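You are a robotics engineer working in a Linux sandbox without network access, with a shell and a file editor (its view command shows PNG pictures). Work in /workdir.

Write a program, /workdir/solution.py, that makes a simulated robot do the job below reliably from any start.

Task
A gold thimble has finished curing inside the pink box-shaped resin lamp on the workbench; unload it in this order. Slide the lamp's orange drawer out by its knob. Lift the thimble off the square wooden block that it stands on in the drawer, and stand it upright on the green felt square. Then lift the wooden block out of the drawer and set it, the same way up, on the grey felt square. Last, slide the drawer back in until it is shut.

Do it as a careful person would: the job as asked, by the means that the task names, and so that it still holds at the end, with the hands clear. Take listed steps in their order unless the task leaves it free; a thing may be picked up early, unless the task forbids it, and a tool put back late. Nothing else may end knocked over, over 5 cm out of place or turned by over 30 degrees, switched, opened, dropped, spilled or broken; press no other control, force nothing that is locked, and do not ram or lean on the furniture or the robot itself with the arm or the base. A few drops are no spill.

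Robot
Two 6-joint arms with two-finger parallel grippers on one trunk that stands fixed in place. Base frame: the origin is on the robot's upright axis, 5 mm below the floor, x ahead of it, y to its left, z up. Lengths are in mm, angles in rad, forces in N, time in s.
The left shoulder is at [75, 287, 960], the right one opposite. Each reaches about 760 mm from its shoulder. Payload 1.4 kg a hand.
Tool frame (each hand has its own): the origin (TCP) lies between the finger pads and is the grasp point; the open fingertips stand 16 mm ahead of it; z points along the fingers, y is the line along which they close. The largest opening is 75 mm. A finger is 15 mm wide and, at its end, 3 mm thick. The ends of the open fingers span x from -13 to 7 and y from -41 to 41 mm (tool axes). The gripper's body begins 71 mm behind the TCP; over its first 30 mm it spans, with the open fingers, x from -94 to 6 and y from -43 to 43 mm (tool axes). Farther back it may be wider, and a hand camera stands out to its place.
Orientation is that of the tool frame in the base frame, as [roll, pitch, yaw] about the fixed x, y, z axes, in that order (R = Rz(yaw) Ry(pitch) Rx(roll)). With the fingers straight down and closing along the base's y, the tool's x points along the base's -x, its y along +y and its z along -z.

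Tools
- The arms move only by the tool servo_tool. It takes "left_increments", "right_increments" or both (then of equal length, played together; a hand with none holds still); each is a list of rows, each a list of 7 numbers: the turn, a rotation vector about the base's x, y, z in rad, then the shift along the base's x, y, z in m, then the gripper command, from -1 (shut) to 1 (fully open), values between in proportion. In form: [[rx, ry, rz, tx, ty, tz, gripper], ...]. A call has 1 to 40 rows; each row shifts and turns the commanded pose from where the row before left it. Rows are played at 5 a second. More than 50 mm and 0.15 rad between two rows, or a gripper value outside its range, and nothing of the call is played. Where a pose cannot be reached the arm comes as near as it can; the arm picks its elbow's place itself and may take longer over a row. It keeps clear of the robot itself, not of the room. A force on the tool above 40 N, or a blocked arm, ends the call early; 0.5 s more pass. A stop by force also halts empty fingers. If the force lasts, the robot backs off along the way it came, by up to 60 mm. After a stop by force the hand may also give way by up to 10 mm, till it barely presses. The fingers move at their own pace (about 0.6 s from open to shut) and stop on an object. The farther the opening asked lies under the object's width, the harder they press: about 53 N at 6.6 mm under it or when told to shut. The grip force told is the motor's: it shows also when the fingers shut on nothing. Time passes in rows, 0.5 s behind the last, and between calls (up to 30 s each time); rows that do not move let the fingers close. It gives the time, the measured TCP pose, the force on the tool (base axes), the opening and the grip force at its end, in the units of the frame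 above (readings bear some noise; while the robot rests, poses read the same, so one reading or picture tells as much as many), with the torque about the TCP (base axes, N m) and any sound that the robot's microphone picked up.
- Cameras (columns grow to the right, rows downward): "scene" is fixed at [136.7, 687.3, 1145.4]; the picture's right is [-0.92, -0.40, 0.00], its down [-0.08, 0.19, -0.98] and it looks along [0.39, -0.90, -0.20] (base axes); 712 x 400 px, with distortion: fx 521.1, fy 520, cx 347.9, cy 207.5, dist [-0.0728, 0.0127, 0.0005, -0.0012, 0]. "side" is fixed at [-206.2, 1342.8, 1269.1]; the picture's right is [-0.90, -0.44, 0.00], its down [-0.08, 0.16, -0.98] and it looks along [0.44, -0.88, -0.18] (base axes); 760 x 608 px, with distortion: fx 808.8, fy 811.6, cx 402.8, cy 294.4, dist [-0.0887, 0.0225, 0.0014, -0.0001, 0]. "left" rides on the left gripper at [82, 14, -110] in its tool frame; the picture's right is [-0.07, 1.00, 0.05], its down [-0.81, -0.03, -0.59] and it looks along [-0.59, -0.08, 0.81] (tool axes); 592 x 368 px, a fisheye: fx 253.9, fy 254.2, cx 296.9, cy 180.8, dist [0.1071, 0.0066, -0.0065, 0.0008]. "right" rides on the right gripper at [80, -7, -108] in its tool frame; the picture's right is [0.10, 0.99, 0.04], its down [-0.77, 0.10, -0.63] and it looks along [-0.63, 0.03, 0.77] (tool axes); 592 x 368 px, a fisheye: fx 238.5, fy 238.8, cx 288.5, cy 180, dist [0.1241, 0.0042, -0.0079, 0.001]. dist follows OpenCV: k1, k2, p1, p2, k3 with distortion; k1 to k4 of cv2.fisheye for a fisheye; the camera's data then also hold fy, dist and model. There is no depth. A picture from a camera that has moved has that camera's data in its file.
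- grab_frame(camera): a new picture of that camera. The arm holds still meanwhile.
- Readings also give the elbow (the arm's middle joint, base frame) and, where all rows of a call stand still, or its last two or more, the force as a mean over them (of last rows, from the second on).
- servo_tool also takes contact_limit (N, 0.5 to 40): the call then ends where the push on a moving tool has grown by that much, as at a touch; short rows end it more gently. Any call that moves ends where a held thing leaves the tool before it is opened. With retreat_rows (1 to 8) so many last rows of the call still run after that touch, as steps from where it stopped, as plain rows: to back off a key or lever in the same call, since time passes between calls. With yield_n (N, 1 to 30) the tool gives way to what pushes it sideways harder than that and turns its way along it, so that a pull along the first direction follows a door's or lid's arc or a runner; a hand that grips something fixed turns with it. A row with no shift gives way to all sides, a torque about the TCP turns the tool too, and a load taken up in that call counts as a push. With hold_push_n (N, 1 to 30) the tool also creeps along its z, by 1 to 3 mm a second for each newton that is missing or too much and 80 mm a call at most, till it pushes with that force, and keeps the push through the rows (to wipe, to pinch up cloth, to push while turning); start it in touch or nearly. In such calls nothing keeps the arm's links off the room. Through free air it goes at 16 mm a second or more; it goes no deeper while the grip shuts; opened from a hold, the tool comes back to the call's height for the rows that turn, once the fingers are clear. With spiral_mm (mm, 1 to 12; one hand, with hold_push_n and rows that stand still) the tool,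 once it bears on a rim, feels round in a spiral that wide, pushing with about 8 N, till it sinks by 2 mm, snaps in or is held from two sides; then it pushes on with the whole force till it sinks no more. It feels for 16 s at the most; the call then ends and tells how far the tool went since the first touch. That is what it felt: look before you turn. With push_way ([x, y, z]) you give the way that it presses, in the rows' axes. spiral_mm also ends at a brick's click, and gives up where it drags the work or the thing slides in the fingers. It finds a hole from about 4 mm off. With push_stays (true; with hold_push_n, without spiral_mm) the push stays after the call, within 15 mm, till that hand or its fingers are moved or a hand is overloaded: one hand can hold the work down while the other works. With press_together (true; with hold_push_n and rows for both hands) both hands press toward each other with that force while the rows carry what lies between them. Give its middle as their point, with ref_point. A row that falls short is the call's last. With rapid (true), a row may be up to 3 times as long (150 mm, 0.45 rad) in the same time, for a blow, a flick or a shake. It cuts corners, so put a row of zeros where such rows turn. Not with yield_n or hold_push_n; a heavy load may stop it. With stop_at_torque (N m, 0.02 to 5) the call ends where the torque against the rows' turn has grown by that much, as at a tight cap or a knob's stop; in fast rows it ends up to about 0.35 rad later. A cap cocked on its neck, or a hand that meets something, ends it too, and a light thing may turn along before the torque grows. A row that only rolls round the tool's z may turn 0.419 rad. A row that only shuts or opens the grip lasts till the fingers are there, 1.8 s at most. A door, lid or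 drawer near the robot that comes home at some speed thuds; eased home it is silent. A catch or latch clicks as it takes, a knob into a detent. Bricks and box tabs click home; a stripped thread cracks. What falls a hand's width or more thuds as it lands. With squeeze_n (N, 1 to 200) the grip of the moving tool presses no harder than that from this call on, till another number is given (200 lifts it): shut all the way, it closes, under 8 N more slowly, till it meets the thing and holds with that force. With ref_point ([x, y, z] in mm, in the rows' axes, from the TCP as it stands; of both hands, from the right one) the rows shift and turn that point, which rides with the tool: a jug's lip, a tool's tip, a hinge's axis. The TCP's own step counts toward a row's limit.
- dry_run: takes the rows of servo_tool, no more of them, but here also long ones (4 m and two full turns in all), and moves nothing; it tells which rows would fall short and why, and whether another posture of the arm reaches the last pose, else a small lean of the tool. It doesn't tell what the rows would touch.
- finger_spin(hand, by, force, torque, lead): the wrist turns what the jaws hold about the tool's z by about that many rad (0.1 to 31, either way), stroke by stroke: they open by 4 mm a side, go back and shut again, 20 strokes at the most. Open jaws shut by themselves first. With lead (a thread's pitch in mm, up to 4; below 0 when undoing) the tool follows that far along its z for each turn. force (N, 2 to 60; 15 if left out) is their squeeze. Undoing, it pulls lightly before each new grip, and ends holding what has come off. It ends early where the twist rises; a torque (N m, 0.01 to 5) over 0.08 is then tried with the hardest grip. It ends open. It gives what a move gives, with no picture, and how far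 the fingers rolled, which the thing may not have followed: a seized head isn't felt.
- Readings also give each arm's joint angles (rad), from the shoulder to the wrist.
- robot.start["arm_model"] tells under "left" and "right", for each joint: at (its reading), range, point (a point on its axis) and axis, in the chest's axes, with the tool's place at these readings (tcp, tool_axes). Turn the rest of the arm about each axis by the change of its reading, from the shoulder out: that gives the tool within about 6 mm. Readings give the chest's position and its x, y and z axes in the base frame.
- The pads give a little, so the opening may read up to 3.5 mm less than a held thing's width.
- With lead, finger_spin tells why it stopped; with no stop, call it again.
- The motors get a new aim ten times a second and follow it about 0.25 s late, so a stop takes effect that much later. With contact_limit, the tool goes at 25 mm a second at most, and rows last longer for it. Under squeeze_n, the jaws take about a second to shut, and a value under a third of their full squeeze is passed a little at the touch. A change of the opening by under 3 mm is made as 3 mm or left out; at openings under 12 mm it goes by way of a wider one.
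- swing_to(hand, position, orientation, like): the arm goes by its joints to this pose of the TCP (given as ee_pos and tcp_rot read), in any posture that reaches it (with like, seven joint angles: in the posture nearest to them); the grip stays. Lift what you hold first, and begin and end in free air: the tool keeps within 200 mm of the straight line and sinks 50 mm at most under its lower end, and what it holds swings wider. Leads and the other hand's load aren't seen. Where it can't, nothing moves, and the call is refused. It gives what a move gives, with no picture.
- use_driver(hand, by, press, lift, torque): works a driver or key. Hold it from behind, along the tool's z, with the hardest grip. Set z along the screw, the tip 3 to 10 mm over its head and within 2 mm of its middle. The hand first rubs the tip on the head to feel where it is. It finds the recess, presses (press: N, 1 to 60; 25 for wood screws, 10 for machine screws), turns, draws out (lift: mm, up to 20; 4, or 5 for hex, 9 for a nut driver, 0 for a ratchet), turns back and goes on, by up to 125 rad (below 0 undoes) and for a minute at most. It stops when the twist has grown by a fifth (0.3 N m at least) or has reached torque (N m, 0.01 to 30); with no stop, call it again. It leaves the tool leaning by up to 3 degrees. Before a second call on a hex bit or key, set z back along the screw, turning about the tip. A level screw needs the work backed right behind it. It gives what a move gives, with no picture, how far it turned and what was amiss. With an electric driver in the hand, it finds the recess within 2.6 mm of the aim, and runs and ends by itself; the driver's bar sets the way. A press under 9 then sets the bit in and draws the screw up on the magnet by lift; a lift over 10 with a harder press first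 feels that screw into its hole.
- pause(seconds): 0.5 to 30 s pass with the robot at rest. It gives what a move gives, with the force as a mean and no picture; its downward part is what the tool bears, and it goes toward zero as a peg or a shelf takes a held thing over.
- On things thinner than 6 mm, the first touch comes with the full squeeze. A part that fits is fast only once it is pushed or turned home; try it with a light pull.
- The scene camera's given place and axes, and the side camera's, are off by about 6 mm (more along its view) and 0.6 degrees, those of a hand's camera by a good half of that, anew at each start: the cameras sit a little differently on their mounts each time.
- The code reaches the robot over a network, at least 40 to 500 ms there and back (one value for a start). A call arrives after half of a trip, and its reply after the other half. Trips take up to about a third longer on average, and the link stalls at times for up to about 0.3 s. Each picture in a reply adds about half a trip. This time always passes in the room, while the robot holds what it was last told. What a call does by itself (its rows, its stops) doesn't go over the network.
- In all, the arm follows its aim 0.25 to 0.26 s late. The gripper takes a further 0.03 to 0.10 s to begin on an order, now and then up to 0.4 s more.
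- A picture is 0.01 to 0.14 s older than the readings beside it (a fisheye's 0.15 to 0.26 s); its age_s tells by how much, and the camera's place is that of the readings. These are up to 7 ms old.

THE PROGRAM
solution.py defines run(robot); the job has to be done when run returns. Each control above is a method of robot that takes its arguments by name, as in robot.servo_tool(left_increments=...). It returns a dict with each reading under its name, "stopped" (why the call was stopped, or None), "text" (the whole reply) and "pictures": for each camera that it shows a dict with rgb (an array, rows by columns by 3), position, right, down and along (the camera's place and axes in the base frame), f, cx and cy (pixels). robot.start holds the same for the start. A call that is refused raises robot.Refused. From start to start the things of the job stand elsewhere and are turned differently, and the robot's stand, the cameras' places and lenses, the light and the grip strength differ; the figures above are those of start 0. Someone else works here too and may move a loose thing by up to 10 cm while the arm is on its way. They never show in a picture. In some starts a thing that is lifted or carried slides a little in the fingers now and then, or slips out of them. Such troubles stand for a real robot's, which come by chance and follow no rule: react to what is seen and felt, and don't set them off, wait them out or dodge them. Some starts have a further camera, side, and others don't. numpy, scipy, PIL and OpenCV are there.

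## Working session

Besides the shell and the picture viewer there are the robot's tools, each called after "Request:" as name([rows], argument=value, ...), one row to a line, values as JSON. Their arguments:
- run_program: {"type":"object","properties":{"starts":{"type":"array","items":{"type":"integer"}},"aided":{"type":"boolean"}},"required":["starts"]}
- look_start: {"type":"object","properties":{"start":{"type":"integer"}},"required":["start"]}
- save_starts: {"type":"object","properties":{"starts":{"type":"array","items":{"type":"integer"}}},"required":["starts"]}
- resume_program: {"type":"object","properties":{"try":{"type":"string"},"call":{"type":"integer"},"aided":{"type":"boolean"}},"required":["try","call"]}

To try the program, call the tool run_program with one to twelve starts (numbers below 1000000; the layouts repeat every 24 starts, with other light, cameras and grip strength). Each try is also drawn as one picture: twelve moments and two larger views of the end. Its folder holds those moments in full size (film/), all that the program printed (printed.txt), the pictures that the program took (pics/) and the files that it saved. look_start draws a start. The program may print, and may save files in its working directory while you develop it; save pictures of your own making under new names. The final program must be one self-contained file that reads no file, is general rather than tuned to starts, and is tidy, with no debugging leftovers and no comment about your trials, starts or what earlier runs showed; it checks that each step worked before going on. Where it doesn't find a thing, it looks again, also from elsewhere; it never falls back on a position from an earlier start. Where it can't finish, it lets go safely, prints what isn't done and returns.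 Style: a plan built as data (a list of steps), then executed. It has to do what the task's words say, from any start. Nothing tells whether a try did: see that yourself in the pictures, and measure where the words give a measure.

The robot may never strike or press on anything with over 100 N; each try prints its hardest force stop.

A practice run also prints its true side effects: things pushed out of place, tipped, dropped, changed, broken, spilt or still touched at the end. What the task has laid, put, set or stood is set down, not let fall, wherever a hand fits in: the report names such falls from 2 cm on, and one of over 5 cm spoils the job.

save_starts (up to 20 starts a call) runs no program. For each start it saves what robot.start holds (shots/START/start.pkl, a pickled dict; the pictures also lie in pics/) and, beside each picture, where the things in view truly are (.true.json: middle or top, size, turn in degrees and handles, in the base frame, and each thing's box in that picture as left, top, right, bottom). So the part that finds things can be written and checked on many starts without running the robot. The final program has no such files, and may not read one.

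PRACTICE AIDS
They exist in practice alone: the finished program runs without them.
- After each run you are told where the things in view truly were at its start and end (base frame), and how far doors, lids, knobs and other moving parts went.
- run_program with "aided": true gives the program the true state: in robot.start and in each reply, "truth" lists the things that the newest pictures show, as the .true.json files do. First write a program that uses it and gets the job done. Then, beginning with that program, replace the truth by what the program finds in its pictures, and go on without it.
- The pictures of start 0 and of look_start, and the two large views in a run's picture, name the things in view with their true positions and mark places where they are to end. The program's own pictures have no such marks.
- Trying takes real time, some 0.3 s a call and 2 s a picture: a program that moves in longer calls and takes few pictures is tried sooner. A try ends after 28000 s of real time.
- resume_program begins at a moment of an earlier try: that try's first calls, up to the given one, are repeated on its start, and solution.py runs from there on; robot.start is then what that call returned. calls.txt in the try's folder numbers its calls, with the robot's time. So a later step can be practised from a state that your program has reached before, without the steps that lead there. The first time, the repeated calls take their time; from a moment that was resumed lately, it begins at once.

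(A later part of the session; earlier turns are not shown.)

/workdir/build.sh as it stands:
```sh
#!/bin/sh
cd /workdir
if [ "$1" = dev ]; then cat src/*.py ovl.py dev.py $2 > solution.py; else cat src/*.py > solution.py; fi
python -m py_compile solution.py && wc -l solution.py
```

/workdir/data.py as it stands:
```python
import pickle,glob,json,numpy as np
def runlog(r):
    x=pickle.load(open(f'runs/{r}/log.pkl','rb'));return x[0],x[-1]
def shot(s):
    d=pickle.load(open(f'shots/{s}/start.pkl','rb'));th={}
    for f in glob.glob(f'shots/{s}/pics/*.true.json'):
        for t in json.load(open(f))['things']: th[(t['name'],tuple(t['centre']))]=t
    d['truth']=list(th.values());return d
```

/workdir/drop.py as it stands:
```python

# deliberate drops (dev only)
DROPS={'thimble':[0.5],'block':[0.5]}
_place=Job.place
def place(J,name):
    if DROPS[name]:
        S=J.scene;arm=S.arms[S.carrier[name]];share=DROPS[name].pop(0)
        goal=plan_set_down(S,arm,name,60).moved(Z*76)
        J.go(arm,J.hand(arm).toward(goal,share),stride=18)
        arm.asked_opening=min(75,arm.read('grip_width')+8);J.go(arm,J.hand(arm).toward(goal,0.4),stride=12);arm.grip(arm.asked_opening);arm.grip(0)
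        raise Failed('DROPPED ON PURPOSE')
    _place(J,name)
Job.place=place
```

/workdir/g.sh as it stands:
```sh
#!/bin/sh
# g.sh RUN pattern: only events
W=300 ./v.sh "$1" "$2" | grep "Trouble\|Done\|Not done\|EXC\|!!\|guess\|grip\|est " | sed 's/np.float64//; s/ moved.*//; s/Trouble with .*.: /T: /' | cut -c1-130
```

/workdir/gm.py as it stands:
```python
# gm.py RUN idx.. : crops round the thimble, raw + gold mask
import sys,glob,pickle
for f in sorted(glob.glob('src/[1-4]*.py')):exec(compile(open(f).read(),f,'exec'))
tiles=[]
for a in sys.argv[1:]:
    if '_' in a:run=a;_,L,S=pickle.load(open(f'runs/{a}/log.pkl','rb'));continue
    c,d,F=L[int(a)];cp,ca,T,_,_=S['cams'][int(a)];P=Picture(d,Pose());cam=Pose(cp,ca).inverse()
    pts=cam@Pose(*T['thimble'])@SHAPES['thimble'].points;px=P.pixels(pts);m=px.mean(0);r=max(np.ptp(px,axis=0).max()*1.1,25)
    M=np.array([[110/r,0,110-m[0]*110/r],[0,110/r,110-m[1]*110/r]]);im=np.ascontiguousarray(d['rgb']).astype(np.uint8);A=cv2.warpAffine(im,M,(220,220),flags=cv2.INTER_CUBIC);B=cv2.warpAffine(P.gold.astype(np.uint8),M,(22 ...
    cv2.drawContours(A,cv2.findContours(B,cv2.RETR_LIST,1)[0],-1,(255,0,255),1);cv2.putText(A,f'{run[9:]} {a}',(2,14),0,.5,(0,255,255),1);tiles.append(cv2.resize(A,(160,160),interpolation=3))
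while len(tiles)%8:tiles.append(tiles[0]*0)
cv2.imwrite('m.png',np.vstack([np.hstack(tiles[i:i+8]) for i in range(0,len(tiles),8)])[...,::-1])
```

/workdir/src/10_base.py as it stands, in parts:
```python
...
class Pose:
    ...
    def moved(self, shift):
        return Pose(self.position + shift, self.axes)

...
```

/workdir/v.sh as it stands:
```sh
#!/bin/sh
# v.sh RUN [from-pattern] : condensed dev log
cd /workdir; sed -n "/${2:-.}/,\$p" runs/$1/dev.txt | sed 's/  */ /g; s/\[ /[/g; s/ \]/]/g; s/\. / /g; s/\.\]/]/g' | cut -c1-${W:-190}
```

```bash
cd /workdir && cat > h.sh <<'E'
#!/bin/sh
# h.sh RUN pattern: events with the last go/est before each
W=300 ./v.sh "$1" "$2" | awk '/^ go/{g=$0} /^ est/{e=$0} /^ grip/{if(g)print g;if(e)print e;g="";e="";print} /Trouble|Done|Not done|EXC|!!|guess/{if(e)print e;e="";print}' | sed 's/np.float64//; s/ moved.*//; s/Trouble with .*.: /T: /; s/\(err \[[^]]*\]\) \[[^]]*\]/\1/; s/ None//' | cut -c1-120
E
chmod +x h.sh; ./h.sh 018_start17 DROPPED | head -42; echo; ./h.sh 018_start1 DROPPED | head -36; echo; ./h.sh 018_start6 DROPPED | head -50
```

```text
T: DROPPED ON PURPOSE
 grip r (0,) 22.1
 grip r ((19.0),) 0.1
 guess thimble 6 0.59 up 0.54 [501.7 -121 11]
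 guess thimble 6 0.57 up 0.47 [501.1 -121.3 11]
 guess thimble 17 0.61 up 0.53 [493.4 -111.3 11]
 go r t113 [496 -116 873] pitch 22 yaw 96 err [0.5 0.6 -2.4] F [-0.3 -0.3 1.8] w 40.0
 est thimble bench [502.8 -122.2 10.2] tilt 99 true ([494.0, -112.0], -7.0, 99)
 grip r (0,) 19.2
 go r t141 [474 -48 880] pitch 26 yaw -40 err [1 1.1 5.2] F [2.7 4.1 4.9] w 19.2
 est thimble right [480 -48 17] tilt 98 true ([481.0, -56.0], -1.0, 98)
 grip r ((33.2),) 0.1
 guess thimble 16 0.72 up 0.63 [480.5 -50.1 17]
 guess thimble 6 0.58 up 0.55 [487.2 -67.6 17]
 guess thimble 17 0.76 up 0.62 [479 -53.5 17]
T: the thimble does not stand on the green felt
 est thimble bench [477.2 -53.5 16.6] tilt 99 true ([481.0, -56.0], -2.0, 99)
T: the thimble is not where it was
 guess thimble 16 0.75 up 0.66 [480 -50.4 17]
 guess thimble 6 0.58 up 0.54 [486.5 -68.3 17]
 guess thimble 17 0.76 up 0.63 [477.2 -54.4 17]
T: the thimble is not where it was
 guess thimble 16 0.74 up 0.64 [478.1 -51.4 17]
 guess thimble 6 0.57 up 0.54 [485.1 -68.7 17]
 guess thimble 17 0.74 up 0.61 [476.6 -54.4 17]
 go r t245 [472 -43 884] pitch 49 yaw -35 err [1.2 2 -1.8] F [-1.6 -1.7 2.2] w 39.4
 est thimble bench [474.5 -50.5 15.6] tilt 100 true ([481.0, -56.0], -2.0, 99)
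 grip r (0,) 19.3
 go r t266 [482 -56 877] pitch 49 yaw 28 err [2.9 0.7 3.5] F [0.9 -0.5 4.5] w 18.9
 est thimble right [487.6 -65.7 14.2] tilt 99 true ([498.0, -57.0], -1.0, 98)
 grip r ((32.9),) 0.1
 guess thimble 15 0.74 up 0.60 [493.9 -55.4 17]
 guess thimble 14 0.76 up 0.62 [497.2 -53.3 17]
 guess thimble 8 0.85 up 0.66 [505.3 -71.3 17]
T: the thimble does not stand on the green felt
Not done: stand the thimble on the green felt; set the block on the grey felt; slide the drawer shut

T: DROPPED ON PURPOSE
 grip r (0,) 28.0
 grip r ((19.0),) 0.0
 guess thimble 16 0.69 up 0.65 [506.1 -104.7 11]
 guess thimble 3 0.74 up 0.58 [504.2 -116 11]
 guess thimble 0 0.71 up 0.71 [512 -112.5 0]
 go r t108 [504 -110 879] pitch 26 yaw 41 err [1.1 -0.7 1] F [1 -1.1 2] w 38.8
 est thimble bench [505.8 -116.9 10.2] tilt 100 true ([509.0, -107.0], -6.0, 99)
 grip r (0,) 16.8
 go r t161 [456 -223 883] pitch 35 yaw -80 err [2.9 2.6 4.4] F [4.6 3 1.9] w 18.1
 est thimble right [460.3 -219.1 16.6] tilt 99 true ([461.0, -232.0], 3.0, 85)
 grip r ((32.1),) 0.1
 guess thimble 15 0.82 up 0.60 [458.6 -223 17]
 guess thimble 15 0.80 up 0.60 [458.2 -222 17]
 guess thimble 15 0.85 up 0.62 [458.7 -225.5 17]
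T: the thimble does not stand on the green felt
 go r t198 [458 -237 878] pitch 37 yaw 88 err [0.2 3.6 11.4] F [-4.4 2 6.2] w 38.9
 est thimble bench [459.8 -222.4 15.6] tilt 99 true ([461.0, -233.0], 0.0, 99)
 grip r (0,) 0.1
T: the thimble is not between the fingers
 grip r ((19.0),) 0.1
 guess thimble 15 0.74 up 0.69 [475.8 -219 17]
 guess thimble 14 0.76 up 0.71 [480.1 -217.8 17]
 guess thimble 16 0.75 up 0.72 [473.4 -220.5 17]
 go r t236 [477 -233 879] pitch 33 yaw 85 err [1.3 1.3 1.6] F [0 -0.8 2.7] w 38.9
 est thimble bench [481.6 -219.1 16.9] tilt 99 true ([480.0, -229.0], -1.0, 99)
 grip r (0,) 19.0
 !! stopped in row 2 (right hand): the held thing left the tool; the commanded pose is now the measured one {}
T: the held thing left the tool; the commanded pose is now the measured one
 grip r (0,) 0.1
 grip r ((19.0),) 0.0
 guess thimble 15 0.65 up 0.57 [484.1 -174.8 17]
 guess thimble 14 0.60 up 0.51 [487.8 -175.5 17]
 guess thimble 14 0.66 up 0.60 [488.2 -174.6 17]
 go r t278 [485 -188 880] pitch 34 yaw 84 err [1 0.6 1.1] F [0.5 0.1 2.5] w 39.1
 est thimble bench [488.3 -174.9 16.6] tilt 99 true ([486.0, -185.0], -1.0, 99)

T: DROPPED ON PURPOSE
 grip r (0,) 0.0
 grip r ((19.0),) 0.0
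 guess thimble 0 0.80 up 0.80 [522.7 -116 0]
 guess thimble 0 0.74 up 0.74 [522.6 -115.1 0]
 guess thimble 0 0.73 up 0.73 [523.6 -116.9 0]
 go r t133 [521 -118 871] pitch 36 yaw 22 err [-0.1 -0.6 -0.1] F [-6.2 -1.6 -0.2] w 39.3
 est thimble bench [526.1 -114.1 -0.9] tilt 0 true ([527.0, -116.0], 0.0, 0)
 grip r (0,) 16.9
 go r t150 [427 -230 873] pitch 35 yaw 9 err [0.7 -0.1 2.2] F [-0.4 -1.2 2.2] w 16.5
 est thimble right [435 -229.3 5.1] tilt 0 true ([433.0, -231.0], 6.0, 0)
 grip r ((30.5),) 0.1
 est thimble bench [437.2 -228.9 4.7] tilt 2 true ([433.0, -231.0], 6.0, 0)
Done: stand the thimble on the green felt
 go l t172 [614 11 914] pitch 48 yaw -2 err [-0.1 -0.7 1.2] F [-0.2 0.6 2.9] w 74.8
 grip l (0,) 27.2
 go l t183 [543 151 984] pitch 50 yaw -10 err [0.1 -0.4 -2.4] F [5.1 -2.5 1.1] w 57.5
 est block left [604.4 34.1 77.6] tilt 1 true ([602.0, 30.0], 80.0, 1)
 grip l ((57.4),) 0.0
 grip l (0,) 0.7
T: DROPPED ON PURPOSE
 go r t190 [380 -240 1046] pitch 30 yaw 36 err [-1.1 -0.3 -1.4] F [4.3 0.1 1] w 75.0
 est thimble bench [438.2 -228.5 4.8] tilt 2 true
 grip l (0,) 0.8
 grip l ((19.0),) 0.1
 est thimble bench [437.2 -228.5 5.1] tilt 3 true
 guess block 0 0.45 up 0.45 [582.6 154 -4.9]
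 guess block 0 0.30 up 0.30 [585.4 150.7 8.1]
 guess block 0 0.46 up 0.46 [586.3 154.8 -7]
 go l t227 [571 142 897] pitch 49 yaw 14 err [2.2 -0.4 4.2] F [-8.9 3.3 0.9] w 74.8
 est block bench [584.4 156.3 -3.4] tilt 1 true
 grip l (0,) 28.7
 go l t243 [506 219 913] pitch 52 yaw -11 err [-1.1 -0.4 -1.5] F [-0.1 -1.4 1.8] w 49.3
 est block left [522 223.9 2.5] tilt 0 true ([514.0, 219.0], 6.0, 178)
 grip l ((63.4),) 0.1
 est block bench [521.4 222.8 2] tilt 2 true ([514.0, 219.0], 6.0, 180)
Done: set the block on the grey felt
 go r t279 [532 23 890] pitch 56 yaw 33 err [-0.9 0.8 -0.5] F [-3.6 -2.7 0.7] w 39.0
 est block bench [522.4 222.8 3.1] tilt 2 true ([514.0, 219.0], 6.0, 180)
 grip r (0,) 30.7
 est block bench [521.8 222.4 3.4] tilt 1 true ([514.0, 219.0], 6.0, 180)
 grip r ((40.2),) 0.1
 est block bench [524.2 221.5 3.3] tilt 1 true ([514.0, 219.0], 6.0, 180)
Done: slide the drawer shut
```

```bash
cd /workdir
./build.sh dev
```

```text
1326 solution.py
```

Request:
run_program(starts=[200,201,202,203,204,205,206,207,208,209,210,211])

```text
start 200: the program ran to its end; ended at 174 s after 130 calls; force stops 0; side effects: none; picture: runs/019_start200/film.png
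truly, at the start (base frame, mm): resin lamp tray middle [715.0, 20.0, 885.0], slid to 0.0 (shut 0.0, open 105.0); thimble middle [721.0, 20.0, 915.0], turned -84.0 degrees; felt patch middle [472.0, -150.0, 869.0], turned 79.0 degrees; printing block middle [721.0, 20.0, 891.0], turned -84.0 degrees; felt patch middle [510.0, 247.0, 869.0], turned -102.0 degrees; felt flower middle [414.0, 205.0, 869.0], turned -85.0 degrees; resin pendant middle [448.0, -44.0, 870.0], turned -30.0 degrees; resin pendant middle [432.0, 21.0, 870.0], turned -111.0 degrees; wooden tag middle [410.0, 363.0, 869.0], turned -86.0 degrees; glue gun dock power switch middle [631.0, 202.0, 891.0], turned to -10.0 degrees (shut -10.0, open 10.0); glue gun trigger middle [678.0, 237.0, 966.0], slid to -0.0 (shut 0.0, open 9.0); glue gun dock middle [673.0, 237.0, 886.0], turned -84.0 degrees; chipboard tag middle [493.0, -400.0, 868.0], turned -26.0 degrees; glue gun middle [702.0, 240.0, 955.0], turned -84.0 degrees; leather patch middle [381.0, 568.0, 868.0], turned -84.0 degrees; tape cassette middle [571.0, -368.0, 874.0], turned -116.0 degrees
truly, at the end (base frame, mm): resin lamp tray middle [716.0, 20.0, 885.0], slid to 0.0 (shut 0.0, open 105.0); thimble middle [473.0, -150.0, 884.0], turned -92.0 degrees; felt patch middle [472.0, -150.0, 869.0], turned 79.0 degrees; printing block middle [513.0, 245.0, 884.0], turned -97.0 degrees; felt patch middle [510.0, 247.0, 869.0], turned -102.0 degrees; felt flower middle [414.0, 205.0, 869.0], turned -85.0 degrees; wooden tag middle [410.0, 363.0, 869.0], turned -86.0 degrees; chipboard tag middle [493.0, -400.0, 868.0], turned -26.0 degrees; resin pendant middle [448.0, -44.0, 870.0], turned -30.0 degrees; tape cassette middle [571.0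, -368.0, 874.0], turned -116.0 degrees; resin pendant middle [432.0, 21.0, 870.0], turned -111.0 degrees; glue gun dock power switch middle [631.0, 202.0, 891.0], turned to -10.0 degrees (shut -10.0, open 10.0); glue gun trigger middle [678.0, 237.0, 966.0], slid to -0.0 (shut 0.0, open 9.0); glue gun middle [702.0, 240.0, 955.0], turned -84.0 degrees; glue gun dock middle [673.0, 237.0, 886.0], turned -84.0 degrees; label printer print key middle [708.0, -237.0, 918.0], slid to -0.0 (shut 0.0, open 3.0)
truly, parts that move: resin lamp tray slides from 0 (shut) to 105 (open) mm: 0 at the start, 0 to 101.6 on the way, 0 at the end; glue gun dock power switch turns from -10 (shut) to 10 (open) degrees: -10 at the start, -10 to -10 on the way, -10 at the end; glue gun trigger slides from 0 (shut) to 9 (open) mm: -0 at the start, -0 to -0 on the way, -0 at the end; embosser crank turns from 0 (shut) to 1080 (open) degrees: 0 at the start, 0 to 0 on the way, 0 at the end; embosser roller turns from 0 (shut) to 360 (open) degrees: 0 at the start, 0 to 0 on the way, 0 at the end; label printer print key slides from 0 (shut) to 3 (open) mm: -0 at the start, -0 to -0 on the way, -0 at the end; resin lamp start key slides from 0 (shut) to 3 (open) mm: -0 at the start, -0 to -0 on the way, -0 at the end; label printer text key slides from 0 (shut) to 3 (open) mm: -0 at the start, -0 to -0 on the way, -0 at the end

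start 201: the program ran to its end; ended at 167 s after 127 calls; force stops 0; side effects: none; picture: runs/019_start201/film.png
truly, at the start (base frame, mm): resin lamp tray middle [715.0, -46.0, 887.0], slid to 0.0 (shut 0.0, open 105.0); thimble middle [721.0, -46.0, 916.0], turned -91.0 degrees; felt patch middle [538.0, -86.0, 870.0], turned 142.0 degrees; printing block middle [721.0, -46.0, 893.0], turned -91.0 degrees; felt patch middle [438.0, 94.0, 870.0], turned 89.0 degrees; resin pendant middle [427.0, -86.0, 871.0], turned -37.0 degrees; resin pendant middle [432.0, -13.0, 871.0], turned -128.0 degrees; felt flower middle [441.0, 192.0, 870.0], turned -87.0 degrees; tape cassette middle [515.0, -327.0, 876.0], turned -109.0 degrees; wooden tag middle [460.0, 293.0, 870.0], turned -100.0 degrees; label printer text key middle [677.0, -230.0, 919.0], slid to -0.0 (shut 0.0, open 3.0); chipboard tag middle [461.0, -486.0, 869.0], turned -75.0 degrees; label printer print key middle [675.0, -300.0, 919.0], slid to -0.0 (shut 0.0, open 3.0); resin lamp start key middle [710.0, -96.0, 959.0], slid to -0.0 (shut 0.0, open 3.0); glue gun dock power switch middle [655.0, 146.0, 892.0], turned to -10.0 degrees (shut -10.0, open 10.0)
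truly, at the end (base frame, mm): resin lamp tray middle [716.0, -46.0, 887.0], slid to 0.0 (shut 0.0, open 105.0); thimble middle [535.0, -87.0, 885.0], turned -76.0 degrees; felt patch middle [538.0, -86.0, 870.0], turned 142.0 degrees; printing block middle [438.0, 89.0, 885.0], turned -43.0 degrees; felt patch middle [438.0, 94.0, 870.0], turned 89.0 degrees; felt flower middle [441.0, 192.0, 870.0], turned -87.0 degrees; wooden tag middle [460.0, 293.0, 870.0], turned -100.0 degrees; tape cassette middle [515.0, -327.0, 876.0], turned -109.0 degrees; resin pendant middle [427.0, -86.0, 871.0], turned -37.0 degrees; resin pendant middle [432.0, -13.0, 871.0], turned -128.0 degrees; chipboard tag middle [461.0, -486.0, 869.0], turned -75.0 degrees; label printer text key middle [677.0, -230.0, 919.0], slid to -0.0 (shut 0.0, open 3.0); label printer print key middle [675.0, -300.0, 919.0], slid to -0.0 (shut 0.0, open 3.0); glue gun dock power switch middle [655.0, 146.0, 892.0], turned to -10.0 degrees (shut -10.0, open 10.0); glue gun trigger middle [706.0, 174.0, 967.0], slid to -0.0 (shut 0.0, open 9.0); leather patch middle [455.0, 540.0, 870.0], turned -91.0 degrees
truly, parts that move: resin lamp tray slides from 0 (shut) to 105 (open) mm: 0 at the start, 0 to 101.2 on the way, 0 at the end; label printer text key slides from 0 (shut) to 3 (open) mm: -0 at the start, -0 to -0 on the way, -0 at the end; label printer print key slides from 0 (shut) to 3 (open) mm: -0 at the start, -0 to -0 on the way, -0 at the end; resin lamp start key slides from 0 (shut) to 3 (open) mm: -0 at the start, -0 to -0 on the way, -0 at the end; glue gun dock power switch turns from -10 (shut) to 10 (open) degrees: -10 at the start, -10 to -10 on the way, -10 at the end; glue gun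 trigger slides from 0 (shut) to 9 (open) mm: -0 at the start, -0 to -0 on the way, -0 at the end; embosser crank turns from 0 (shut) to 1080 (open) degrees: 0 at the start, 0 to 0 on the way, 0 at the end; label printer lid turns from 0 (shut) to 100 (open) degrees: -0 at the start, -0 to -0 on the way, -0 at the end

start 202: the program ran to its end; ended at 166 s after 127 calls; force stops 0; side effects: none; picture: runs/019_start202/film.png
truly, at the start (base frame, mm): resin lamp tray middle [733.0, 90.0, 880.0], slid to 0.0 (shut 0.0, open 105.0); felt patch middle [500.0, -93.0, 864.0], turned 39.0 degrees; printing block middle [738.0, 91.0, 886.0], turned -84.0 degrees; felt patch middle [526.0, 288.0, 864.0], turned 74.0 degrees; felt flower middle [428.0, 268.0, 863.0], turned -83.0 degrees; resin pendant middle [450.0, 85.0, 864.0], turned -122.0 degrees; resin pendant middle [455.0, 9.0, 864.0], turned -90.0 degrees; wooden tag middle [440.0, 435.0, 863.0], turned -121.0 degrees; glue gun dock power switch middle [647.0, 271.0, 885.0], turned to -10.0 degrees (shut -10.0, open 10.0); chipboard tag middle [507.0, -360.0, 862.0], turned -79.0 degrees; glue gun trigger middle [694.0, 307.0, 960.0], slid to -0.0 (shut 0.0, open 9.0); tape cassette middle [636.0, -257.0, 869.0], turned -129.0 degrees; glue gun dock middle [689.0, 306.0, 881.0], turned -84.0 degrees
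truly, at the end (base frame, mm): resin lamp tray middle [733.0, 90.0, 880.0], slid to 0.0 (shut 0.0, open 105.0); thimble middle [505.0, -98.0, 878.0], turned -104.0 degrees; felt patch middle [500.0, -93.0, 864.0], turned 39.0 degrees; printing block middle [528.0, 289.0, 878.0], turned -91.0 degrees; felt patch middle [526.0, 288.0, 864.0], turned 74.0 degrees; felt flower middle [428.0, 268.0, 863.0], turned -83.0 degrees; resin pendant middle [450.0, 85.0, 864.0], turned -122.0 degrees; chipboard tag middle [507.0, -360.0, 862.0], turned -79.0 degrees; wooden tag middle [440.0, 435.0, 863.0], turned -121.0 degrees; resin pendant middle [455.0, 9.0, 864.0], turned -90.0 degrees; rubber stamp middle [603.0, -362.0, 896.0], turned -111.0 degrees; glue gun dock power switch middle [647.0, 271.0, 885.0], turned to -10.0 degrees (shut -10.0, open 10.0); tape cassette middle [636.0, -257.0, 869.0], turned -129.0 degrees; glue gun trigger middle [694.0, 307.0, 960.0], slid to -0.0 (shut 0.0, open 9.0); glue gun middle [718.0, 310.0, 950.0], turned -84.0 degrees; glue gun dock middle [689.0, 306.0, 881.0], turned -84.0 degrees
truly, parts that move: resin lamp tray slides from 0 (shut) to 105 (open) mm: 0 at the start, 0 to 104.6 on the way, 0 at the end; glue gun dock power switch turns from -10 (shut) to 10 (open) degrees: -10 at the start, -10 to -10 on the way, -10 at the end; glue gun trigger slides from 0 (shut) to 9 (open) mm: -0 at the start, -0 to -0 on the way, -0 at the end; resin lamp start key slides from 0 (shut) to 3 (open) mm: -0 at the start, -0 to -0 on the way, -0 at the end; label printer print key slides from 0 (shut) to 3 (open) mm: -0 at the start, -0 to -0 on the way, -0 at the end; label printer text key slides from 0 (shut) to 3 (open) mm: -0 at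 the start, -0 to -0 on the way, -0 at the end; label printer lid turns from 0 (shut) to 100 (open) degrees: -0 at the start, -0 to -0 on the way, -0 at the end

start 203: the program ran to its end; ended at 169 s after 129 calls; force stops 0; side effects: none; picture: runs/019_start203/film.png
truly, at the start (base frame, mm): resin lamp tray middle [753.0, 48.0, 888.0], slid to 0.0 (shut 0.0, open 105.0); felt patch middle [583.0, -200.0, 872.0], turned 24.0 degrees; felt patch middle [534.0, 200.0, 872.0], turned 73.0 degrees; felt flower middle [446.0, 221.0, 872.0], turned -85.0 degrees; resin pendant middle [482.0, 41.0, 873.0], turned -125.0 degrees; resin pendant middle [481.0, -35.0, 873.0], turned -34.0 degrees; wooden tag middle [428.0, 348.0, 872.0], turned -107.0 degrees
truly, at the end (base frame, mm): resin lamp tray middle [753.0, 48.0, 888.0], slid to 0.0 (shut 0.0, open 105.0); thimble middle [579.0, -200.0, 886.0], turned -100.0 degrees; felt patch middle [583.0, -200.0, 872.0], turned 24.0 degrees; printing block middle [539.0, 200.0, 887.0], turned -101.0 degrees; felt patch middle [534.0, 200.0, 872.0], turned 73.0 degrees; felt flower middle [446.0, 221.0, 872.0], turned -85.0 degrees; wooden tag middle [428.0, 348.0, 872.0], turned -107.0 degrees; resin pendant middle [481.0, -35.0, 873.0], turned -34.0 degrees; resin pendant middle [482.0, 41.0, 873.0], turned -125.0 degrees; chipboard tag middle [568.0, -426.0, 871.0], turned -58.0 degrees; tape cassette middle [643.0, -331.0, 877.0], turned -129.0 degrees; glue gun dock power switch middle [665.0, 229.0, 894.0], turned to -10.0 degrees (shut -10.0, open 10.0); glue gun trigger middle [712.0, 265.0, 969.0], slid to -0.0 (shut 0.0, open 9.0); glue gun dock middle [707.0, 264.0, 889.0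], turned -83.0 degrees; glue gun middle [737.0, 268.0, 958.0], turned -83.0 degrees; leather patch middle [410.0, 591.0, 871.0], turned -83.0 degrees
truly, parts that move: resin lamp tray slides from 0 (shut) to 105 (open) mm: 0 at the start, 0 to 101.5 on the way, 0 at the end; glue gun dock power switch turns from -10 (shut) to 10 (open) degrees: -10 at the start, -10 to -10 on the way, -10 at the end; glue gun trigger slides from 0 (shut) to 9 (open) mm: -0 at the start, -0 to -0 on the way, -0 at the end; embosser crank turns from 0 (shut) to 1080 (open) degrees: 0 at the start, 0 to 0 on the way, 0 at the end; label printer print key slides from 0 (shut) to 3 (open) mm: -0 at the start, -0 to -0 on the way, -0 at the end; label printer text key slides from 0 (shut) to 3 (open) mm: -0 at the start, -0 to -0 on the way, -0 at the end; resin lamp start key slides from 0 (shut) to 3 (open) mm: -0 at the start, -0 to -0 on the way, -0 at the end; label printer lid turns from 0 (shut) to 100 (open) degrees: -0 at the start, -0 to -0 on the way, -0 at the end

start 204: the program ran to its end; ended at 218 s after 131 calls; force stops 0; side effects: none; picture: runs/019_start204/film.png
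truly, at the start (base frame, mm): resin lamp tray middle [752.0, -35.0, 879.0], slid to 0.0 (shut 0.0, open 105.0); thimble middle [757.0, -35.0, 907.0], turned -88.0 degrees; felt patch middle [559.0, -244.0, 862.0], turned -104.0 degrees; printing block middle [757.0, -35.0, 885.0], turned -88.0 degrees; felt patch middle [589.0, 60.0, 862.0], turned 138.0 degrees; resin pendant middle [475.0, -96.0, 863.0], turned -66.0 degrees; resin pendant middle [471.0, -15.0, 863.0], turned -66.0 degrees; felt flower middle [476.0, 177.0, 862.0], turned -93.0 degrees; wooden tag middle [494.0, 312.0, 862.0], turned -71.0 degrees; tape cassette middle [559.0, -384.0, 868.0], turned -52.0 degrees; chipboard tag middle [489.0, -459.0, 861.0], turned -96.0 degrees
truly, at the end (base frame, mm): resin lamp tray middle [755.0, -35.0, 879.0], slid to 0.0 (shut 0.0, open 105.0); thimble middle [555.0, -245.0, 875.0], turned -106.0 degrees; felt patch middle [559.0, -244.0, 862.0], turned -104.0 degrees; printing block middle [579.0, 63.0, 877.0], turned -85.0 degrees; felt patch middle [589.0, 60.0, 862.0], turned 138.0 degrees; felt flower middle [476.0, 177.0, 862.0], turned -93.0 degrees; wooden tag middle [494.0, 312.0, 862.0], turned -71.0 degrees; resin pendant middle [475.0, -96.0, 863.0], turned -66.0 degrees; tape cassette middle [559.0, -384.0, 868.0], turned -52.0 degrees; resin pendant middle [471.0, -15.0, 863.0], turned -66.0 degrees; chipboard tag middle [489.0, -459.0, 861.0], turned -96.0 degrees; leather patch middle [459.0, 536.0, 862.0], turned -88.0 degrees; rubber stamp middle [602.0, -470.0, 895.0], turned -144.0 degrees; glue gun dock power switch middle [681.0, 152.0, 884.0], turned to -10.0 degrees (shut -10.0, open 10.0); label printer text key middle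 [723.0, -221.0, 911.0], slid to -0.0 (shut 0.0, open 3.0); label printer print key middle [725.0, -291.0, 911.0], slid to -0.0 (shut 0.0, open 3.0)
truly, parts that move: resin lamp tray slides from 0 (shut) to 105 (open) mm: 0 at the start, 0 to 104.6 on the way, 0 at the end; glue gun dock power switch turns from -10 (shut) to 10 (open) degrees: -10 at the start, -10 to -10 on the way, -10 at the end; glue gun trigger slides from 0 (shut) to 9 (open) mm: -0 at the start, -0 to -0 on the way, -0 at the end; embosser crank turns from 0 (shut) to 1080 (open) degrees: 0 at the start, 0 to 0 on the way, 0 at the end; label printer text key slides from 0 (shut) to 3 (open) mm: -0 at the start, -0 to -0 on the way, -0 at the end; resin lamp start key slides from 0 (shut) to 3 (open) mm: -0 at the start, -0 to -0 on the way, -0 at the end; label printer print key slides from 0 (shut) to 3 (open) mm: -0 at the start, -0 to -0 on the way, -0 at the end

start 205: the program ran to its end; ended at 155 s after 127 calls; force stops 0; side effects: none; picture: runs/019_start205/film.png
truly, at the start (base frame, mm): resin lamp tray middle [671.0, 57.0, 871.0], slid to 0.0 (shut 0.0, open 105.0); thimble middle [677.0, 57.0, 900.0], turned -88.0 degrees; felt patch middle [407.0, -197.0, 854.0], turned -136.0 degrees; printing block middle [677.0, 57.0, 877.0], turned -88.0 degrees; felt patch middle [486.0, 258.0, 854.0], turned 105.0 degrees; resin pendant middle [387.0, 72.0, 855.0], turned -67.0 degrees; felt flower middle [380.0, 271.0, 854.0], turned -92.0 degrees; resin pendant middle [394.0, -5.0, 855.0], turned -135.0 degrees; wooden tag middle [414.0, 359.0, 854.0], turned -95.0 degrees; glue gun dock power switch middle [601.0, 245.0, 876.0], turned to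 -10.0 degrees (shut -10.0, open 10.0); tape cassette middle [520.0, -250.0, 860.0], turned -109.0 degrees; glue gun trigger middle [650.0, 276.0, 951.0], slid to -0.0 (shut 0.0, open 9.0); chipboard tag middle [441.0, -375.0, 853.0], turned -64.0 degrees; glue gun dock middle [645.0, 276.0, 872.0], turned -88.0 degrees; resin lamp start key middle [669.0, 7.0, 943.0], slid to -0.0 (shut 0.0, open 3.0); glue gun middle [675.0, 277.0, 941.0], turned -88.0 degrees
truly, at the end (base frame, mm): resin lamp tray middle [671.0, 56.0, 871.0], slid to 0.0 (shut 0.0, open 105.0); thimble middle [410.0, -198.0, 869.0], turned -104.0 degrees; felt patch middle [407.0, -197.0, 854.0], turned -136.0 degrees; printing block middle [483.0, 260.0, 869.0], turned -97.0 degrees; felt patch middle [486.0, 258.0, 854.0], turned 105.0 degrees; felt flower middle [380.0, 271.0, 854.0], turned -92.0 degrees; wooden tag middle [414.0, 359.0, 854.0], turned -95.0 degrees; tape cassette middle [520.0, -250.0, 860.0], turned -109.0 degrees; chipboard tag middle [441.0, -375.0, 853.0], turned -64.0 degrees; resin pendant middle [387.0, 72.0, 855.0], turned -67.0 degrees; glue gun dock power switch middle [601.0, 245.0, 876.0], turned to -10.0 degrees (shut -10.0, open 10.0); glue gun trigger middle [650.0, 276.0, 951.0], slid to -0.0 (shut 0.0, open 9.0); rubber stamp middle [593.0, -334.0, 887.0], turned -78.0 degrees; resin pendant middle [394.0, -5.0, 855.0], turned -135.0 degrees; label printer print key middle [645.0, -199.0, 903.0], slid to -0.0 (shut 0.0, open 3.0); glue gun middle [675.0, 277.0, 941.0], turned -88.0 degrees
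truly, parts that move: resin lamp tray slides from 0 (shut) to 105 (open) mm: 0 at the start, 0 to 100.5 on the way, 0 at the end; glue gun dock power switch turns from -10 (shut) to 10 (open) degrees: -10 at the start, -10 to -10 on the way, -10 at the end; glue gun trigger slides from 0 (shut) to 9 (open) mm: -0 at the start, -0 to -0 on the way, -0 at the end; resin lamp start key slides from 0 (shut) to 3 (open) mm: -0 at the start, -0 to -0 on the way, -0 at the end; label printer text key slides from 0 (shut) to 3 (open) mm: -0 at the start, -0 to -0 on the way, -0 at the end; label printer print key slides from 0 (shut) to 3 (open) mm: -0 at the start, -0 to -0 on the way, -0 at the end

start 206: the program ran to its end; ended at 220 s after 154 calls; force stops 0; side effects: none; picture: runs/019_start206/film.png
truly, at the start (base frame, mm): resin lamp tray middle [739.0, -8.0, 889.0], slid to 0.0 (shut 0.0, open 105.0); felt patch middle [471.0, -156.0, 873.0], turned -6.0 degrees; printing block middle [745.0, -8.0, 895.0], turned -88.0 degrees; felt patch middle [540.0, 220.0, 873.0], turned -69.0 degrees; felt flower middle [460.0, 197.0, 872.0], turned -86.0 degrees; resin pendant middle [466.0, -63.0, 873.0], turned -120.0 degrees; resin pendant middle [456.0, 0.0, 873.0], turned -147.0 degrees; wooden tag middle [476.0, 323.0, 872.0], turned -42.0 degrees; tape cassette middle [550.0, -316.0, 878.0], turned -87.0 degrees; chipboard tag middle [477.0, -440.0, 871.0], turned -94.0 degrees; glue gun dock power switch middle [668.0, 180.0, 894.0], turned to -10.0 degrees (shut -10.0, open 10.0)
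truly, at the end (base frame, mm): resin lamp tray middle [739.0, -7.0, 889.0], slid to 0.0 (shut 0.0, open 105.0); thimble middle [469.0, -160.0, 887.0], turned -89.0 degrees; felt patch middle [471.0, -156.0, 873.0], turned -6.0 degrees; printing block middle [531.0, 223.0, 887.0], turned -98.0 degrees; felt patch middle [540.0, 220.0, 873.0], turned -69.0 degrees; felt flower middle [460.0, 197.0, 872.0], turned -86.0 degrees; wooden tag middle [476.0, 323.0, 872.0], turned -42.0 degrees; tape cassette middle [550.0, -316.0, 878.0], turned -87.0 degrees; resin pendant middle [466.0, -63.0, 873.0], turned -120.0 degrees; chipboard tag middle [477.0, -440.0, 871.0], turned -94.0 degrees; resin pendant middle [456.0, 0.0, 873.0], turned -147.0 degrees; rubber stamp middle [571.0, -434.0, 905.0], turned -141.0 degrees; glue gun dock power switch middle [668.0, 180.0, 894.0], turned to -10.0 degrees (shut -10.0, open 10.0); glue gun trigger middle [718.0, 212.0, 969.0], slid to -0.0 (shut 0.0, open 9.0); label printer text key middle [711.0, -194.0, 921.0], slid to -0.0 (shut 0.0, open 3.0); label printer print key middle [714.0, -264.0, 921.0], slid to -0.0 (shut 0.0, open 3.0)
truly, parts that move: resin lamp tray slides from 0 (shut) to 105 (open) mm: 0 at the start, 0 to 103.2 on the way, 0 at the end; glue gun dock power switch turns from -10 (shut) to 10 (open) degrees: -10 at the start, -10 to -10 on the way, -10 at the end; glue gun trigger slides from 0 (shut) to 9 (open) mm: -0 at the start, -0 to -0 on the way, -0 at the end; embosser crank turns from 0 (shut) to 1080 (open) degrees: 0 at the start, 0 to 0 on the way, 0 at the end; label printer text key slides from 0 (shut) to 3 (open) mm: -0 at the start, -0 to -0 on the way, -0 at the end; label printer print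 key slides from 0 (shut) to 3 (open) mm: -0 at the start, -0 to -0 on the way, -0 at the end; resin lamp start key slides from 0 (shut) to 3 (open) mm: -0 at the start, -0 to -0 on the way, -0 at the end

start 207: the program ran to its end; ended at 168 s after 130 calls; force stops 0; side effects: none; picture: runs/019_start207/film.png
truly, at the start (base frame, mm): resin lamp tray middle [724.0, -68.0, 881.0], slid to 0.0 (shut 0.0, open 105.0); felt patch middle [452.0, -193.0, 865.0], turned -10.0 degrees; printing block middle [729.0, -68.0, 887.0], turned -94.0 degrees; felt patch middle [463.0, 72.0, 865.0], turned 73.0 degrees; resin pendant middle [441.0, -93.0, 866.0], turned -107.0 degrees; resin pendant middle [448.0, -21.0, 866.0], turned -66.0 degrees; felt flower middle [472.0, 179.0, 865.0], turned -96.0 degrees; wooden tag middle [524.0, 259.0, 865.0], turned -108.0 degrees; tape cassette middle [480.0, -360.0, 870.0], turned -135.0 degrees; chipboard tag middle [427.0, -442.0, 864.0], turned -88.0 degrees; glue gun dock power switch middle [673.0, 126.0, 887.0], turned to -10.0 degrees (shut -10.0, open 10.0)
truly, at the end (base frame, mm): resin lamp tray middle [724.0, -67.0, 881.0], slid to 0.0 (shut 0.0, open 105.0); thimble middle [455.0, -195.0, 879.0], turned -101.0 degrees; felt patch middle [452.0, -193.0, 865.0], turned -10.0 degrees; printing block middle [464.0, 73.0, 880.0], turned -48.0 degrees; felt patch middle [463.0, 72.0, 865.0], turned 73.0 degrees; felt flower middle [472.0, 179.0, 865.0], turned -96.0 degrees; tape cassette middle [480.0, -360.0, 870.0], turned -135.0 degrees; wooden tag middle [524.0, 259.0, 865.0], turned -108.0 degrees; resin pendant middle [441.0, -93.0, 866.0], turned -107.0 degrees; chipboard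 tag middle [427.0, -442.0, 864.0], turned -88.0 degrees; resin pendant middle [448.0, -21.0, 866.0], turned -66.0 degrees; label printer text key middle [676.0, -250.0, 914.0], slid to -0.0 (shut 0.0, open 3.0); label printer print key middle [671.0, -320.0, 914.0], slid to -0.0 (shut 0.0, open 3.0); rubber stamp middle [605.0, -453.0, 897.0], turned -112.0 degrees; glue gun dock power switch middle [673.0, 126.0, 887.0], turned to -10.0 degrees (shut -10.0, open 10.0); leather patch middle [493.0, 531.0, 864.0], turned -94.0 degrees
truly, parts that move: resin lamp tray slides from 0 (shut) to 105 (open) mm: 0 at the start, 0 to 101.9 on the way, 0 at the end; glue gun dock power switch turns from -10 (shut) to 10 (open) degrees: -10 at the start, -10 to -10 on the way, -10 at the end; glue gun trigger slides from 0 (shut) to 9 (open) mm: -0 at the start, -0 to -0 on the way, -0 at the end; embosser crank turns from 0 (shut) to 1080 (open) degrees: 0 at the start, 0 to 0 on the way, 0 at the end; label printer text key slides from 0 (shut) to 3 (open) mm: -0 at the start, -0 to -0 on the way, -0 at the end; label printer print key slides from 0 (shut) to 3 (open) mm: -0 at the start, -0 to -0 on the way, -0 at the end; resin lamp start key slides from 0 (shut) to 3 (open) mm: -0 at the start, -0 to -0 on the way, -0 at the end

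start 208: the program ran to its end; ended at 236 s after 136 calls; force stops 0; side effects: none; picture: runs/019_start208/film.png
truly, at the start (base frame, mm): resin lamp tray middle [706.0, 6.0, 885.0], slid to 0.0 (shut 0.0, open 105.0); thimble middle [711.0, 6.0, 915.0], turned -86.0 degrees; felt patch middle [546.0, -41.0, 869.0], turned 81.0 degrees; printing block middle [711.0, 6.0, 891.0], turned -86.0 degrees; felt patch middle [497.0, 235.0, 869.0], turned -18.0 degrees; felt flower middle [404.0, 201.0, 868.0], turned -80.0 degrees; resin pendant middle [429.0, 15.0, 869.0], turned -69.0 degrees; resin pendant middle [439.0, -56.0, 869.0], turned -101.0 degrees; wooden tag middle [399.0, 309.0, 868.0], turned -60.0 degrees; chipboard tag middle [455.0, -422.0, 867.0], turned -80.0 degrees; glue gun dock power switch middle [627.0, 190.0, 890.0], turned to -10.0 degrees (shut -10.0, open 10.0); tape cassette middle [524.0, -382.0, 874.0], turned -141.0 degrees; glue gun trigger middle [675.0, 224.0, 965.0], slid to -0.0 (shut 0.0, open 9.0)
truly, at the end (base frame, mm): resin lamp tray middle [706.0, 6.0, 885.0], slid to 0.0 (shut 0.0, open 105.0); thimble middle [536.0, -52.0, 883.0], turned -87.0 degrees; felt patch middle [545.0, -40.0, 869.0], turned 81.0 degrees; printing block middle [501.0, 235.0, 884.0], turned -99.0 degrees; felt patch middle [497.0, 235.0, 869.0], turned -18.0 degrees; felt flower middle [404.0, 201.0, 868.0], turned -80.0 degrees; wooden tag middle [399.0, 309.0, 868.0], turned -60.0 degrees; resin pendant middle [439.0, -56.0, 869.0], turned -101.0 degrees; chipboard tag middle [455.0, -422.0, 867.0], turned -80.0 degrees; tape cassette middle [524.0, -382.0, 874.0], turned -141.0 degrees; resin pendant middle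 [429.0, 15.0, 869.0], turned -69.0 degrees; glue gun dock power switch middle [627.0, 190.0, 890.0], turned to -10.0 degrees (shut -10.0, open 10.0); glue gun trigger middle [675.0, 224.0, 965.0], slid to -0.0 (shut 0.0, open 9.0); glue gun middle [700.0, 226.0, 955.0], turned -86.0 degrees; glue gun dock middle [670.0, 224.0, 886.0], turned -86.0 degrees; label printer print key middle [690.0, -251.0, 918.0], slid to -0.0 (shut 0.0, open 3.0)
truly, parts that move: resin lamp tray slides from 0 (shut) to 105 (open) mm: 0 at the start, 0 to 105 on the way, 0 at the end; glue gun dock power switch turns from -10 (shut) to 10 (open) degrees: -10 at the start, -10 to -10 on the way, -10 at the end; glue gun trigger slides from 0 (shut) to 9 (open) mm: -0 at the start, -0 to -0 on the way, -0 at the end; embosser crank turns from 0 (shut) to 1080 (open) degrees: 0 at the start, 0 to 0 on the way, 0 at the end; label printer text key slides from 0 (shut) to 3 (open) mm: -0 at the start, -0 to -0 on the way, -0 at the end; label printer print key slides from 0 (shut) to 3 (open) mm: -0 at the start, -0 to -0 on the way, -0 at the end; resin lamp start key slides from 0 (shut) to 3 (open) mm: -0 at the start, -0 to -0 on the way, -0 at the end

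start 209: the program ran to its end; ended at 165 s after 133 calls; force stops 0; side effects: none; picture: runs/019_start209/film.png
truly, at the start (base frame, mm): resin lamp tray middle [680.0, -50.0, 874.0], slid to 0.0 (shut 0.0, open 105.0); felt patch middle [492.0, -56.0, 858.0], turned -86.0 degrees; printing block middle [686.0, -51.0, 880.0], turned -95.0 degrees; felt patch middle [483.0, 98.0, 858.0], turned -48.0 degrees; resin pendant middle [405.0, -63.0, 859.0], turned -95.0 degrees; felt flower middle [432.0, 199.0, 858.0], turned -93.0 degrees; resin pendant middle [399.0, 3.0, 859.0], turned -126.0 degrees; tape cassette middle [428.0, -341.0, 863.0], turned -88.0 degrees; wooden tag middle [467.0, 322.0, 858.0], turned -37.0 degrees; chipboard tag middle [402.0, -415.0, 857.0], turned -92.0 degrees; label printer text key middle [630.0, -232.0, 907.0], slid to -0.0 (shut 0.0, open 3.0); glue gun dock power switch middle [631.0, 144.0, 880.0], turned to -10.0 degrees (shut -10.0, open 10.0); label printer print key middle [624.0, -302.0, 907.0], slid to -0.0 (shut 0.0, open 3.0); rubber stamp middle [541.0, -405.0, 890.0], turned -153.0 degrees; resin lamp start key middle [671.0, -100.0, 947.0], slid to -0.0 (shut 0.0, open 3.0); glue gun trigger middle [684.0, 170.0, 955.0], slid to -0.0 (shut 0.0, open 9.0)
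truly, at the end (base frame, mm): resin lamp tray middle [693.0, -50.0, 874.0], slid to 0.6 (shut 0.0, open 105.0); thimble middle [491.0, -57.0, 872.0], turned -106.0 degrees; felt patch middle [492.0, -55.0, 858.0], turned -86.0 degrees; printing block middle [487.0, 96.0, 873.0], turned -48.0 degrees; felt patch middle [483.0, 98.0, 858.0], turned -48.0 degrees; felt flower middle [432.0, 199.0, 858.0], turned -93.0 degrees; tape cassette middle [428.0, -341.0, 863.0], turned -88.0 degrees; wooden tag middle [467.0, 322.0, 858.0], turned -37.0 degrees; chipboard tag middle [402.0, -415.0, 857.0], turned -92.0 degrees; resin pendant middle [405.0, -63.0, 859.0], turned -95.0 degrees; rubber stamp middle [541.0, -405.0, 890.0], turned -153.0 degrees; label printer text key middle [630.0, -232.0, 907.0], slid to -0.0 (shut 0.0, open 3.0); label printer print key middle [624.0, -302.0, 907.0], slid to -0.0 (shut 0.0, open 3.0); resin pendant middle [399.0, 3.0, 859.0], turned -126.0 degrees; glue gun dock power switch middle [631.0, 144.0, 880.0], turned to -10.0 degrees (shut -10.0, open 10.0); glue gun trigger middle [684.0, 170.0, 955.0], slid to -0.0 (shut 0.0, open 9.0)
truly, parts that move: resin lamp tray slides from 0 (shut) to 105 (open) mm: 0 at the start, 0 to 100.8 on the way, 0.6 at the end; label printer text key slides from 0 (shut) to 3 (open) mm: -0 at the start, -0 to -0 on the way, -0 at the end; glue gun dock power switch turns from -10 (shut) to 10 (open) degrees: -10 at the start, -10 to -10 on the way, -10 at the end; label printer print key slides from 0 (shut) to 3 (open) mm: -0 at the start, -0 to -0 on the way, -0 at the end; resin lamp start key slides from 0 (shut) to 3 (open) mm: -0 at the start, -0 to -0 on the way, -0 at the end; glue gun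 trigger slides from 0 (shut) to 9 (open) mm: -0 at the start, -0 to -0 on the way, -0 at the end

start 210: the program ran to its end; ended at 234 s after 151 calls; force stops 0; side effects: none; picture: runs/019_start210/film.png
truly, at the start (base frame, mm): resin lamp tray middle [704.0, 10.0, 880.0], slid to 0.0 (shut 0.0, open 105.0); thimble middle [710.0, 9.0, 910.0], turned -92.0 degrees; felt patch middle [479.0, -119.0, 864.0], turned 141.0 degrees; printing block middle [710.0, 9.0, 886.0], turned -92.0 degrees; felt patch middle [524.0, 218.0, 864.0], turned 160.0 degrees; resin pendant middle [420.0, -26.0, 865.0], turned -151.0 degrees; resin pendant middle [417.0, 40.0, 865.0], turned -45.0 degrees; felt flower middle [432.0, 236.0, 864.0], turned -90.0 degrees; tape cassette middle [517.0, -286.0, 869.0], turned -54.0 degrees; wooden tag middle [456.0, 383.0, 864.0], turned -150.0 degrees; chipboard tag middle [451.0, -378.0, 863.0], turned -113.0 degrees; glue gun dock power switch middle [646.0, 202.0, 886.0], turned to -10.0 degrees (shut -10.0, open 10.0); label printer text key middle [663.0, -174.0, 913.0], slid to -0.0 (shut 0.0, open 3.0); resin lamp start key middle [698.0, -40.0, 953.0], slid to -0.0 (shut 0.0, open 3.0); label printer print key middle [661.0, -244.0, 913.0], slid to -0.0 (shut 0.0, open 3.0)
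truly, at the end (base frame, mm): resin lamp tray middle [707.0, 10.0, 880.0], slid to 0.0 (shut 0.0, open 105.0); thimble middle [483.0, -117.0, 878.0], turned -89.0 degrees; felt patch middle [479.0, -119.0, 864.0], turned 141.0 degrees; printing block middle [514.0, 221.0, 879.0], turned -10.0 degrees; felt patch middle [524.0, 218.0, 864.0], turned 160.0 degrees; felt flower middle [432.0, 236.0, 864.0], turned -90.0 degrees; tape cassette middle [517.0, -286.0, 869.0], turned -54.0 degrees; chipboard tag middle [451.0, -378.0, 863.0], turned -113.0 degrees; wooden tag middle [456.0, 383.0, 864.0], turned -150.0 degrees; resin pendant middle [417.0, 40.0, 865.0], turned -45.0 degrees; resin pendant middle [420.0, -26.0, 865.0], turned -151.0 degrees; rubber stamp middle [526.0, -458.0, 896.0], turned -70.0 degrees; label printer print key middle [661.0, -244.0, 913.0], slid to -0.0 (shut 0.0, open 3.0); glue gun dock power switch middle [646.0, 202.0, 886.0], turned to -10.0 degrees (shut -10.0, open 10.0); label printer text key middle [663.0, -174.0, 913.0], slid to -0.0 (shut 0.0, open 3.0); glue gun trigger middle [697.0, 230.0, 961.0], slid to -0.0 (shut 0.0, open 9.0)
truly, parts that move: resin lamp tray slides from 0 (shut) to 105 (open) mm: 0 at the start, 0 to 101.7 on the way, 0 at the end; glue gun dock power switch turns from -10 (shut) to 10 (open) degrees: -10 at the start, -10 to -10 on the way, -10 at the end; label printer text key slides from 0 (shut) to 3 (open) mm: -0 at the start, -0 to -0 on the way, -0 at the end; resin lamp start key slides from 0 (shut) to 3 (open) mm: -0 at the start, -0 to -0 on the way, -0 at the end; label printer print key slides from 0 (shut) to 3 (open) mm: -0 at the start, -0 to -0 on the way, -0 at the end; glue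 gun trigger slides from 0 (shut) to 9 (open) mm: -0 at the start, -0 to -0 on the way, -0 at the end

start 211: the program ran to its end; ended at 172 s after 139 calls; force stops 0; side effects: none; picture: runs/019_start211/film.png
truly, at the start (base frame, mm): resin lamp tray middle [731.0, 35.0, 886.0], slid to 0.0 (shut 0.0, open 105.0); felt patch middle [574.0, 8.0, 870.0], turned -10.0 degrees; printing block middle [737.0, 35.0, 892.0], turned -83.0 degrees; felt patch middle [521.0, 218.0, 870.0], turned -96.0 degrees; felt flower middle [428.0, 210.0, 869.0], turned -82.0 degrees; resin pendant middle [477.0, -32.0, 870.0], turned -84.0 degrees; resin pendant middle [467.0, 29.0, 870.0], turned -132.0 degrees; wooden tag middle [411.0, 374.0, 869.0], turned -107.0 degrees; tape cassette middle [567.0, -362.0, 875.0], turned -48.0 degrees; glue gun dock power switch middle [645.0, 216.0, 891.0], turned to -10.0 degrees (shut -10.0, open 10.0)
truly, at the end (base frame, mm): resin lamp tray middle [733.0, 34.0, 886.0], slid to 0.0 (shut 0.0, open 105.0); thimble middle [551.0, 8.0, 883.0], turned -61.0 degrees; felt patch middle [574.0, 8.0, 870.0], turned -10.0 degrees; printing block middle [523.0, 218.0, 884.0], turned -99.0 degrees; felt patch middle [521.0, 218.0, 870.0], turned -96.0 degrees; felt flower middle [428.0, 210.0, 869.0], turned -82.0 degrees; wooden tag middle [411.0, 374.0, 869.0], turned -107.0 degrees; tape cassette middle [567.0, -362.0, 875.0], turned -48.0 degrees; resin pendant middle [477.0, -32.0, 870.0], turned -84.0 degrees; resin pendant middle [467.0, 29.0, 870.0], turned -132.0 degrees; chipboard tag middle [531.0, -441.0, 868.0], turned -75.0 degrees; glue gun dock power switch middle [645.0, 216.0, 891.0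], turned to -10.0 degrees (shut -10.0, open 10.0); glue gun trigger middle [692.0, 252.0, 966.0], slid to -0.0 (shut 0.0, open 9.0); rubber stamp middle [621.0, -443.0, 902.0], turned -89.0 degrees; glue gun middle [717.0, 255.0, 956.0], turned -83.0 degrees; glue gun dock middle [687.0, 251.0, 887.0], turned -83.0 degrees
truly, parts that move: resin lamp tray slides from 0 (shut) to 105 (open) mm: 0 at the start, 0 to 102.5 on the way, 0 at the end; glue gun dock power switch turns from -10 (shut) to 10 (open) degrees: -10 at the start, -10 to -10 on the way, -10 at the end; glue gun trigger slides from 0 (shut) to 9 (open) mm: -0 at the start, -0 to -0 on the way, -0 at the end; embosser crank turns from 0 (shut) to 1080 (open) degrees: 0 at the start, 0 to 0 on the way, 0 at the end; embosser roller turns from 0 (shut) to 360 (open) degrees: 0 at the start, 0 to 0 on the way, 0 at the end; resin lamp start key slides from 0 (shut) to 3 (open) mm: -0 at the start, -0 to -0 on the way, -0 at the end; label printer print key slides from 0 (shut) to 3 (open) mm: -0 at the start, -0 to -0 on the way, -0 at the end; label printer text key slides from 0 (shut) to 3 (open) mm: -0 at the start, -0 to -0 on the way, -0 at the end
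```

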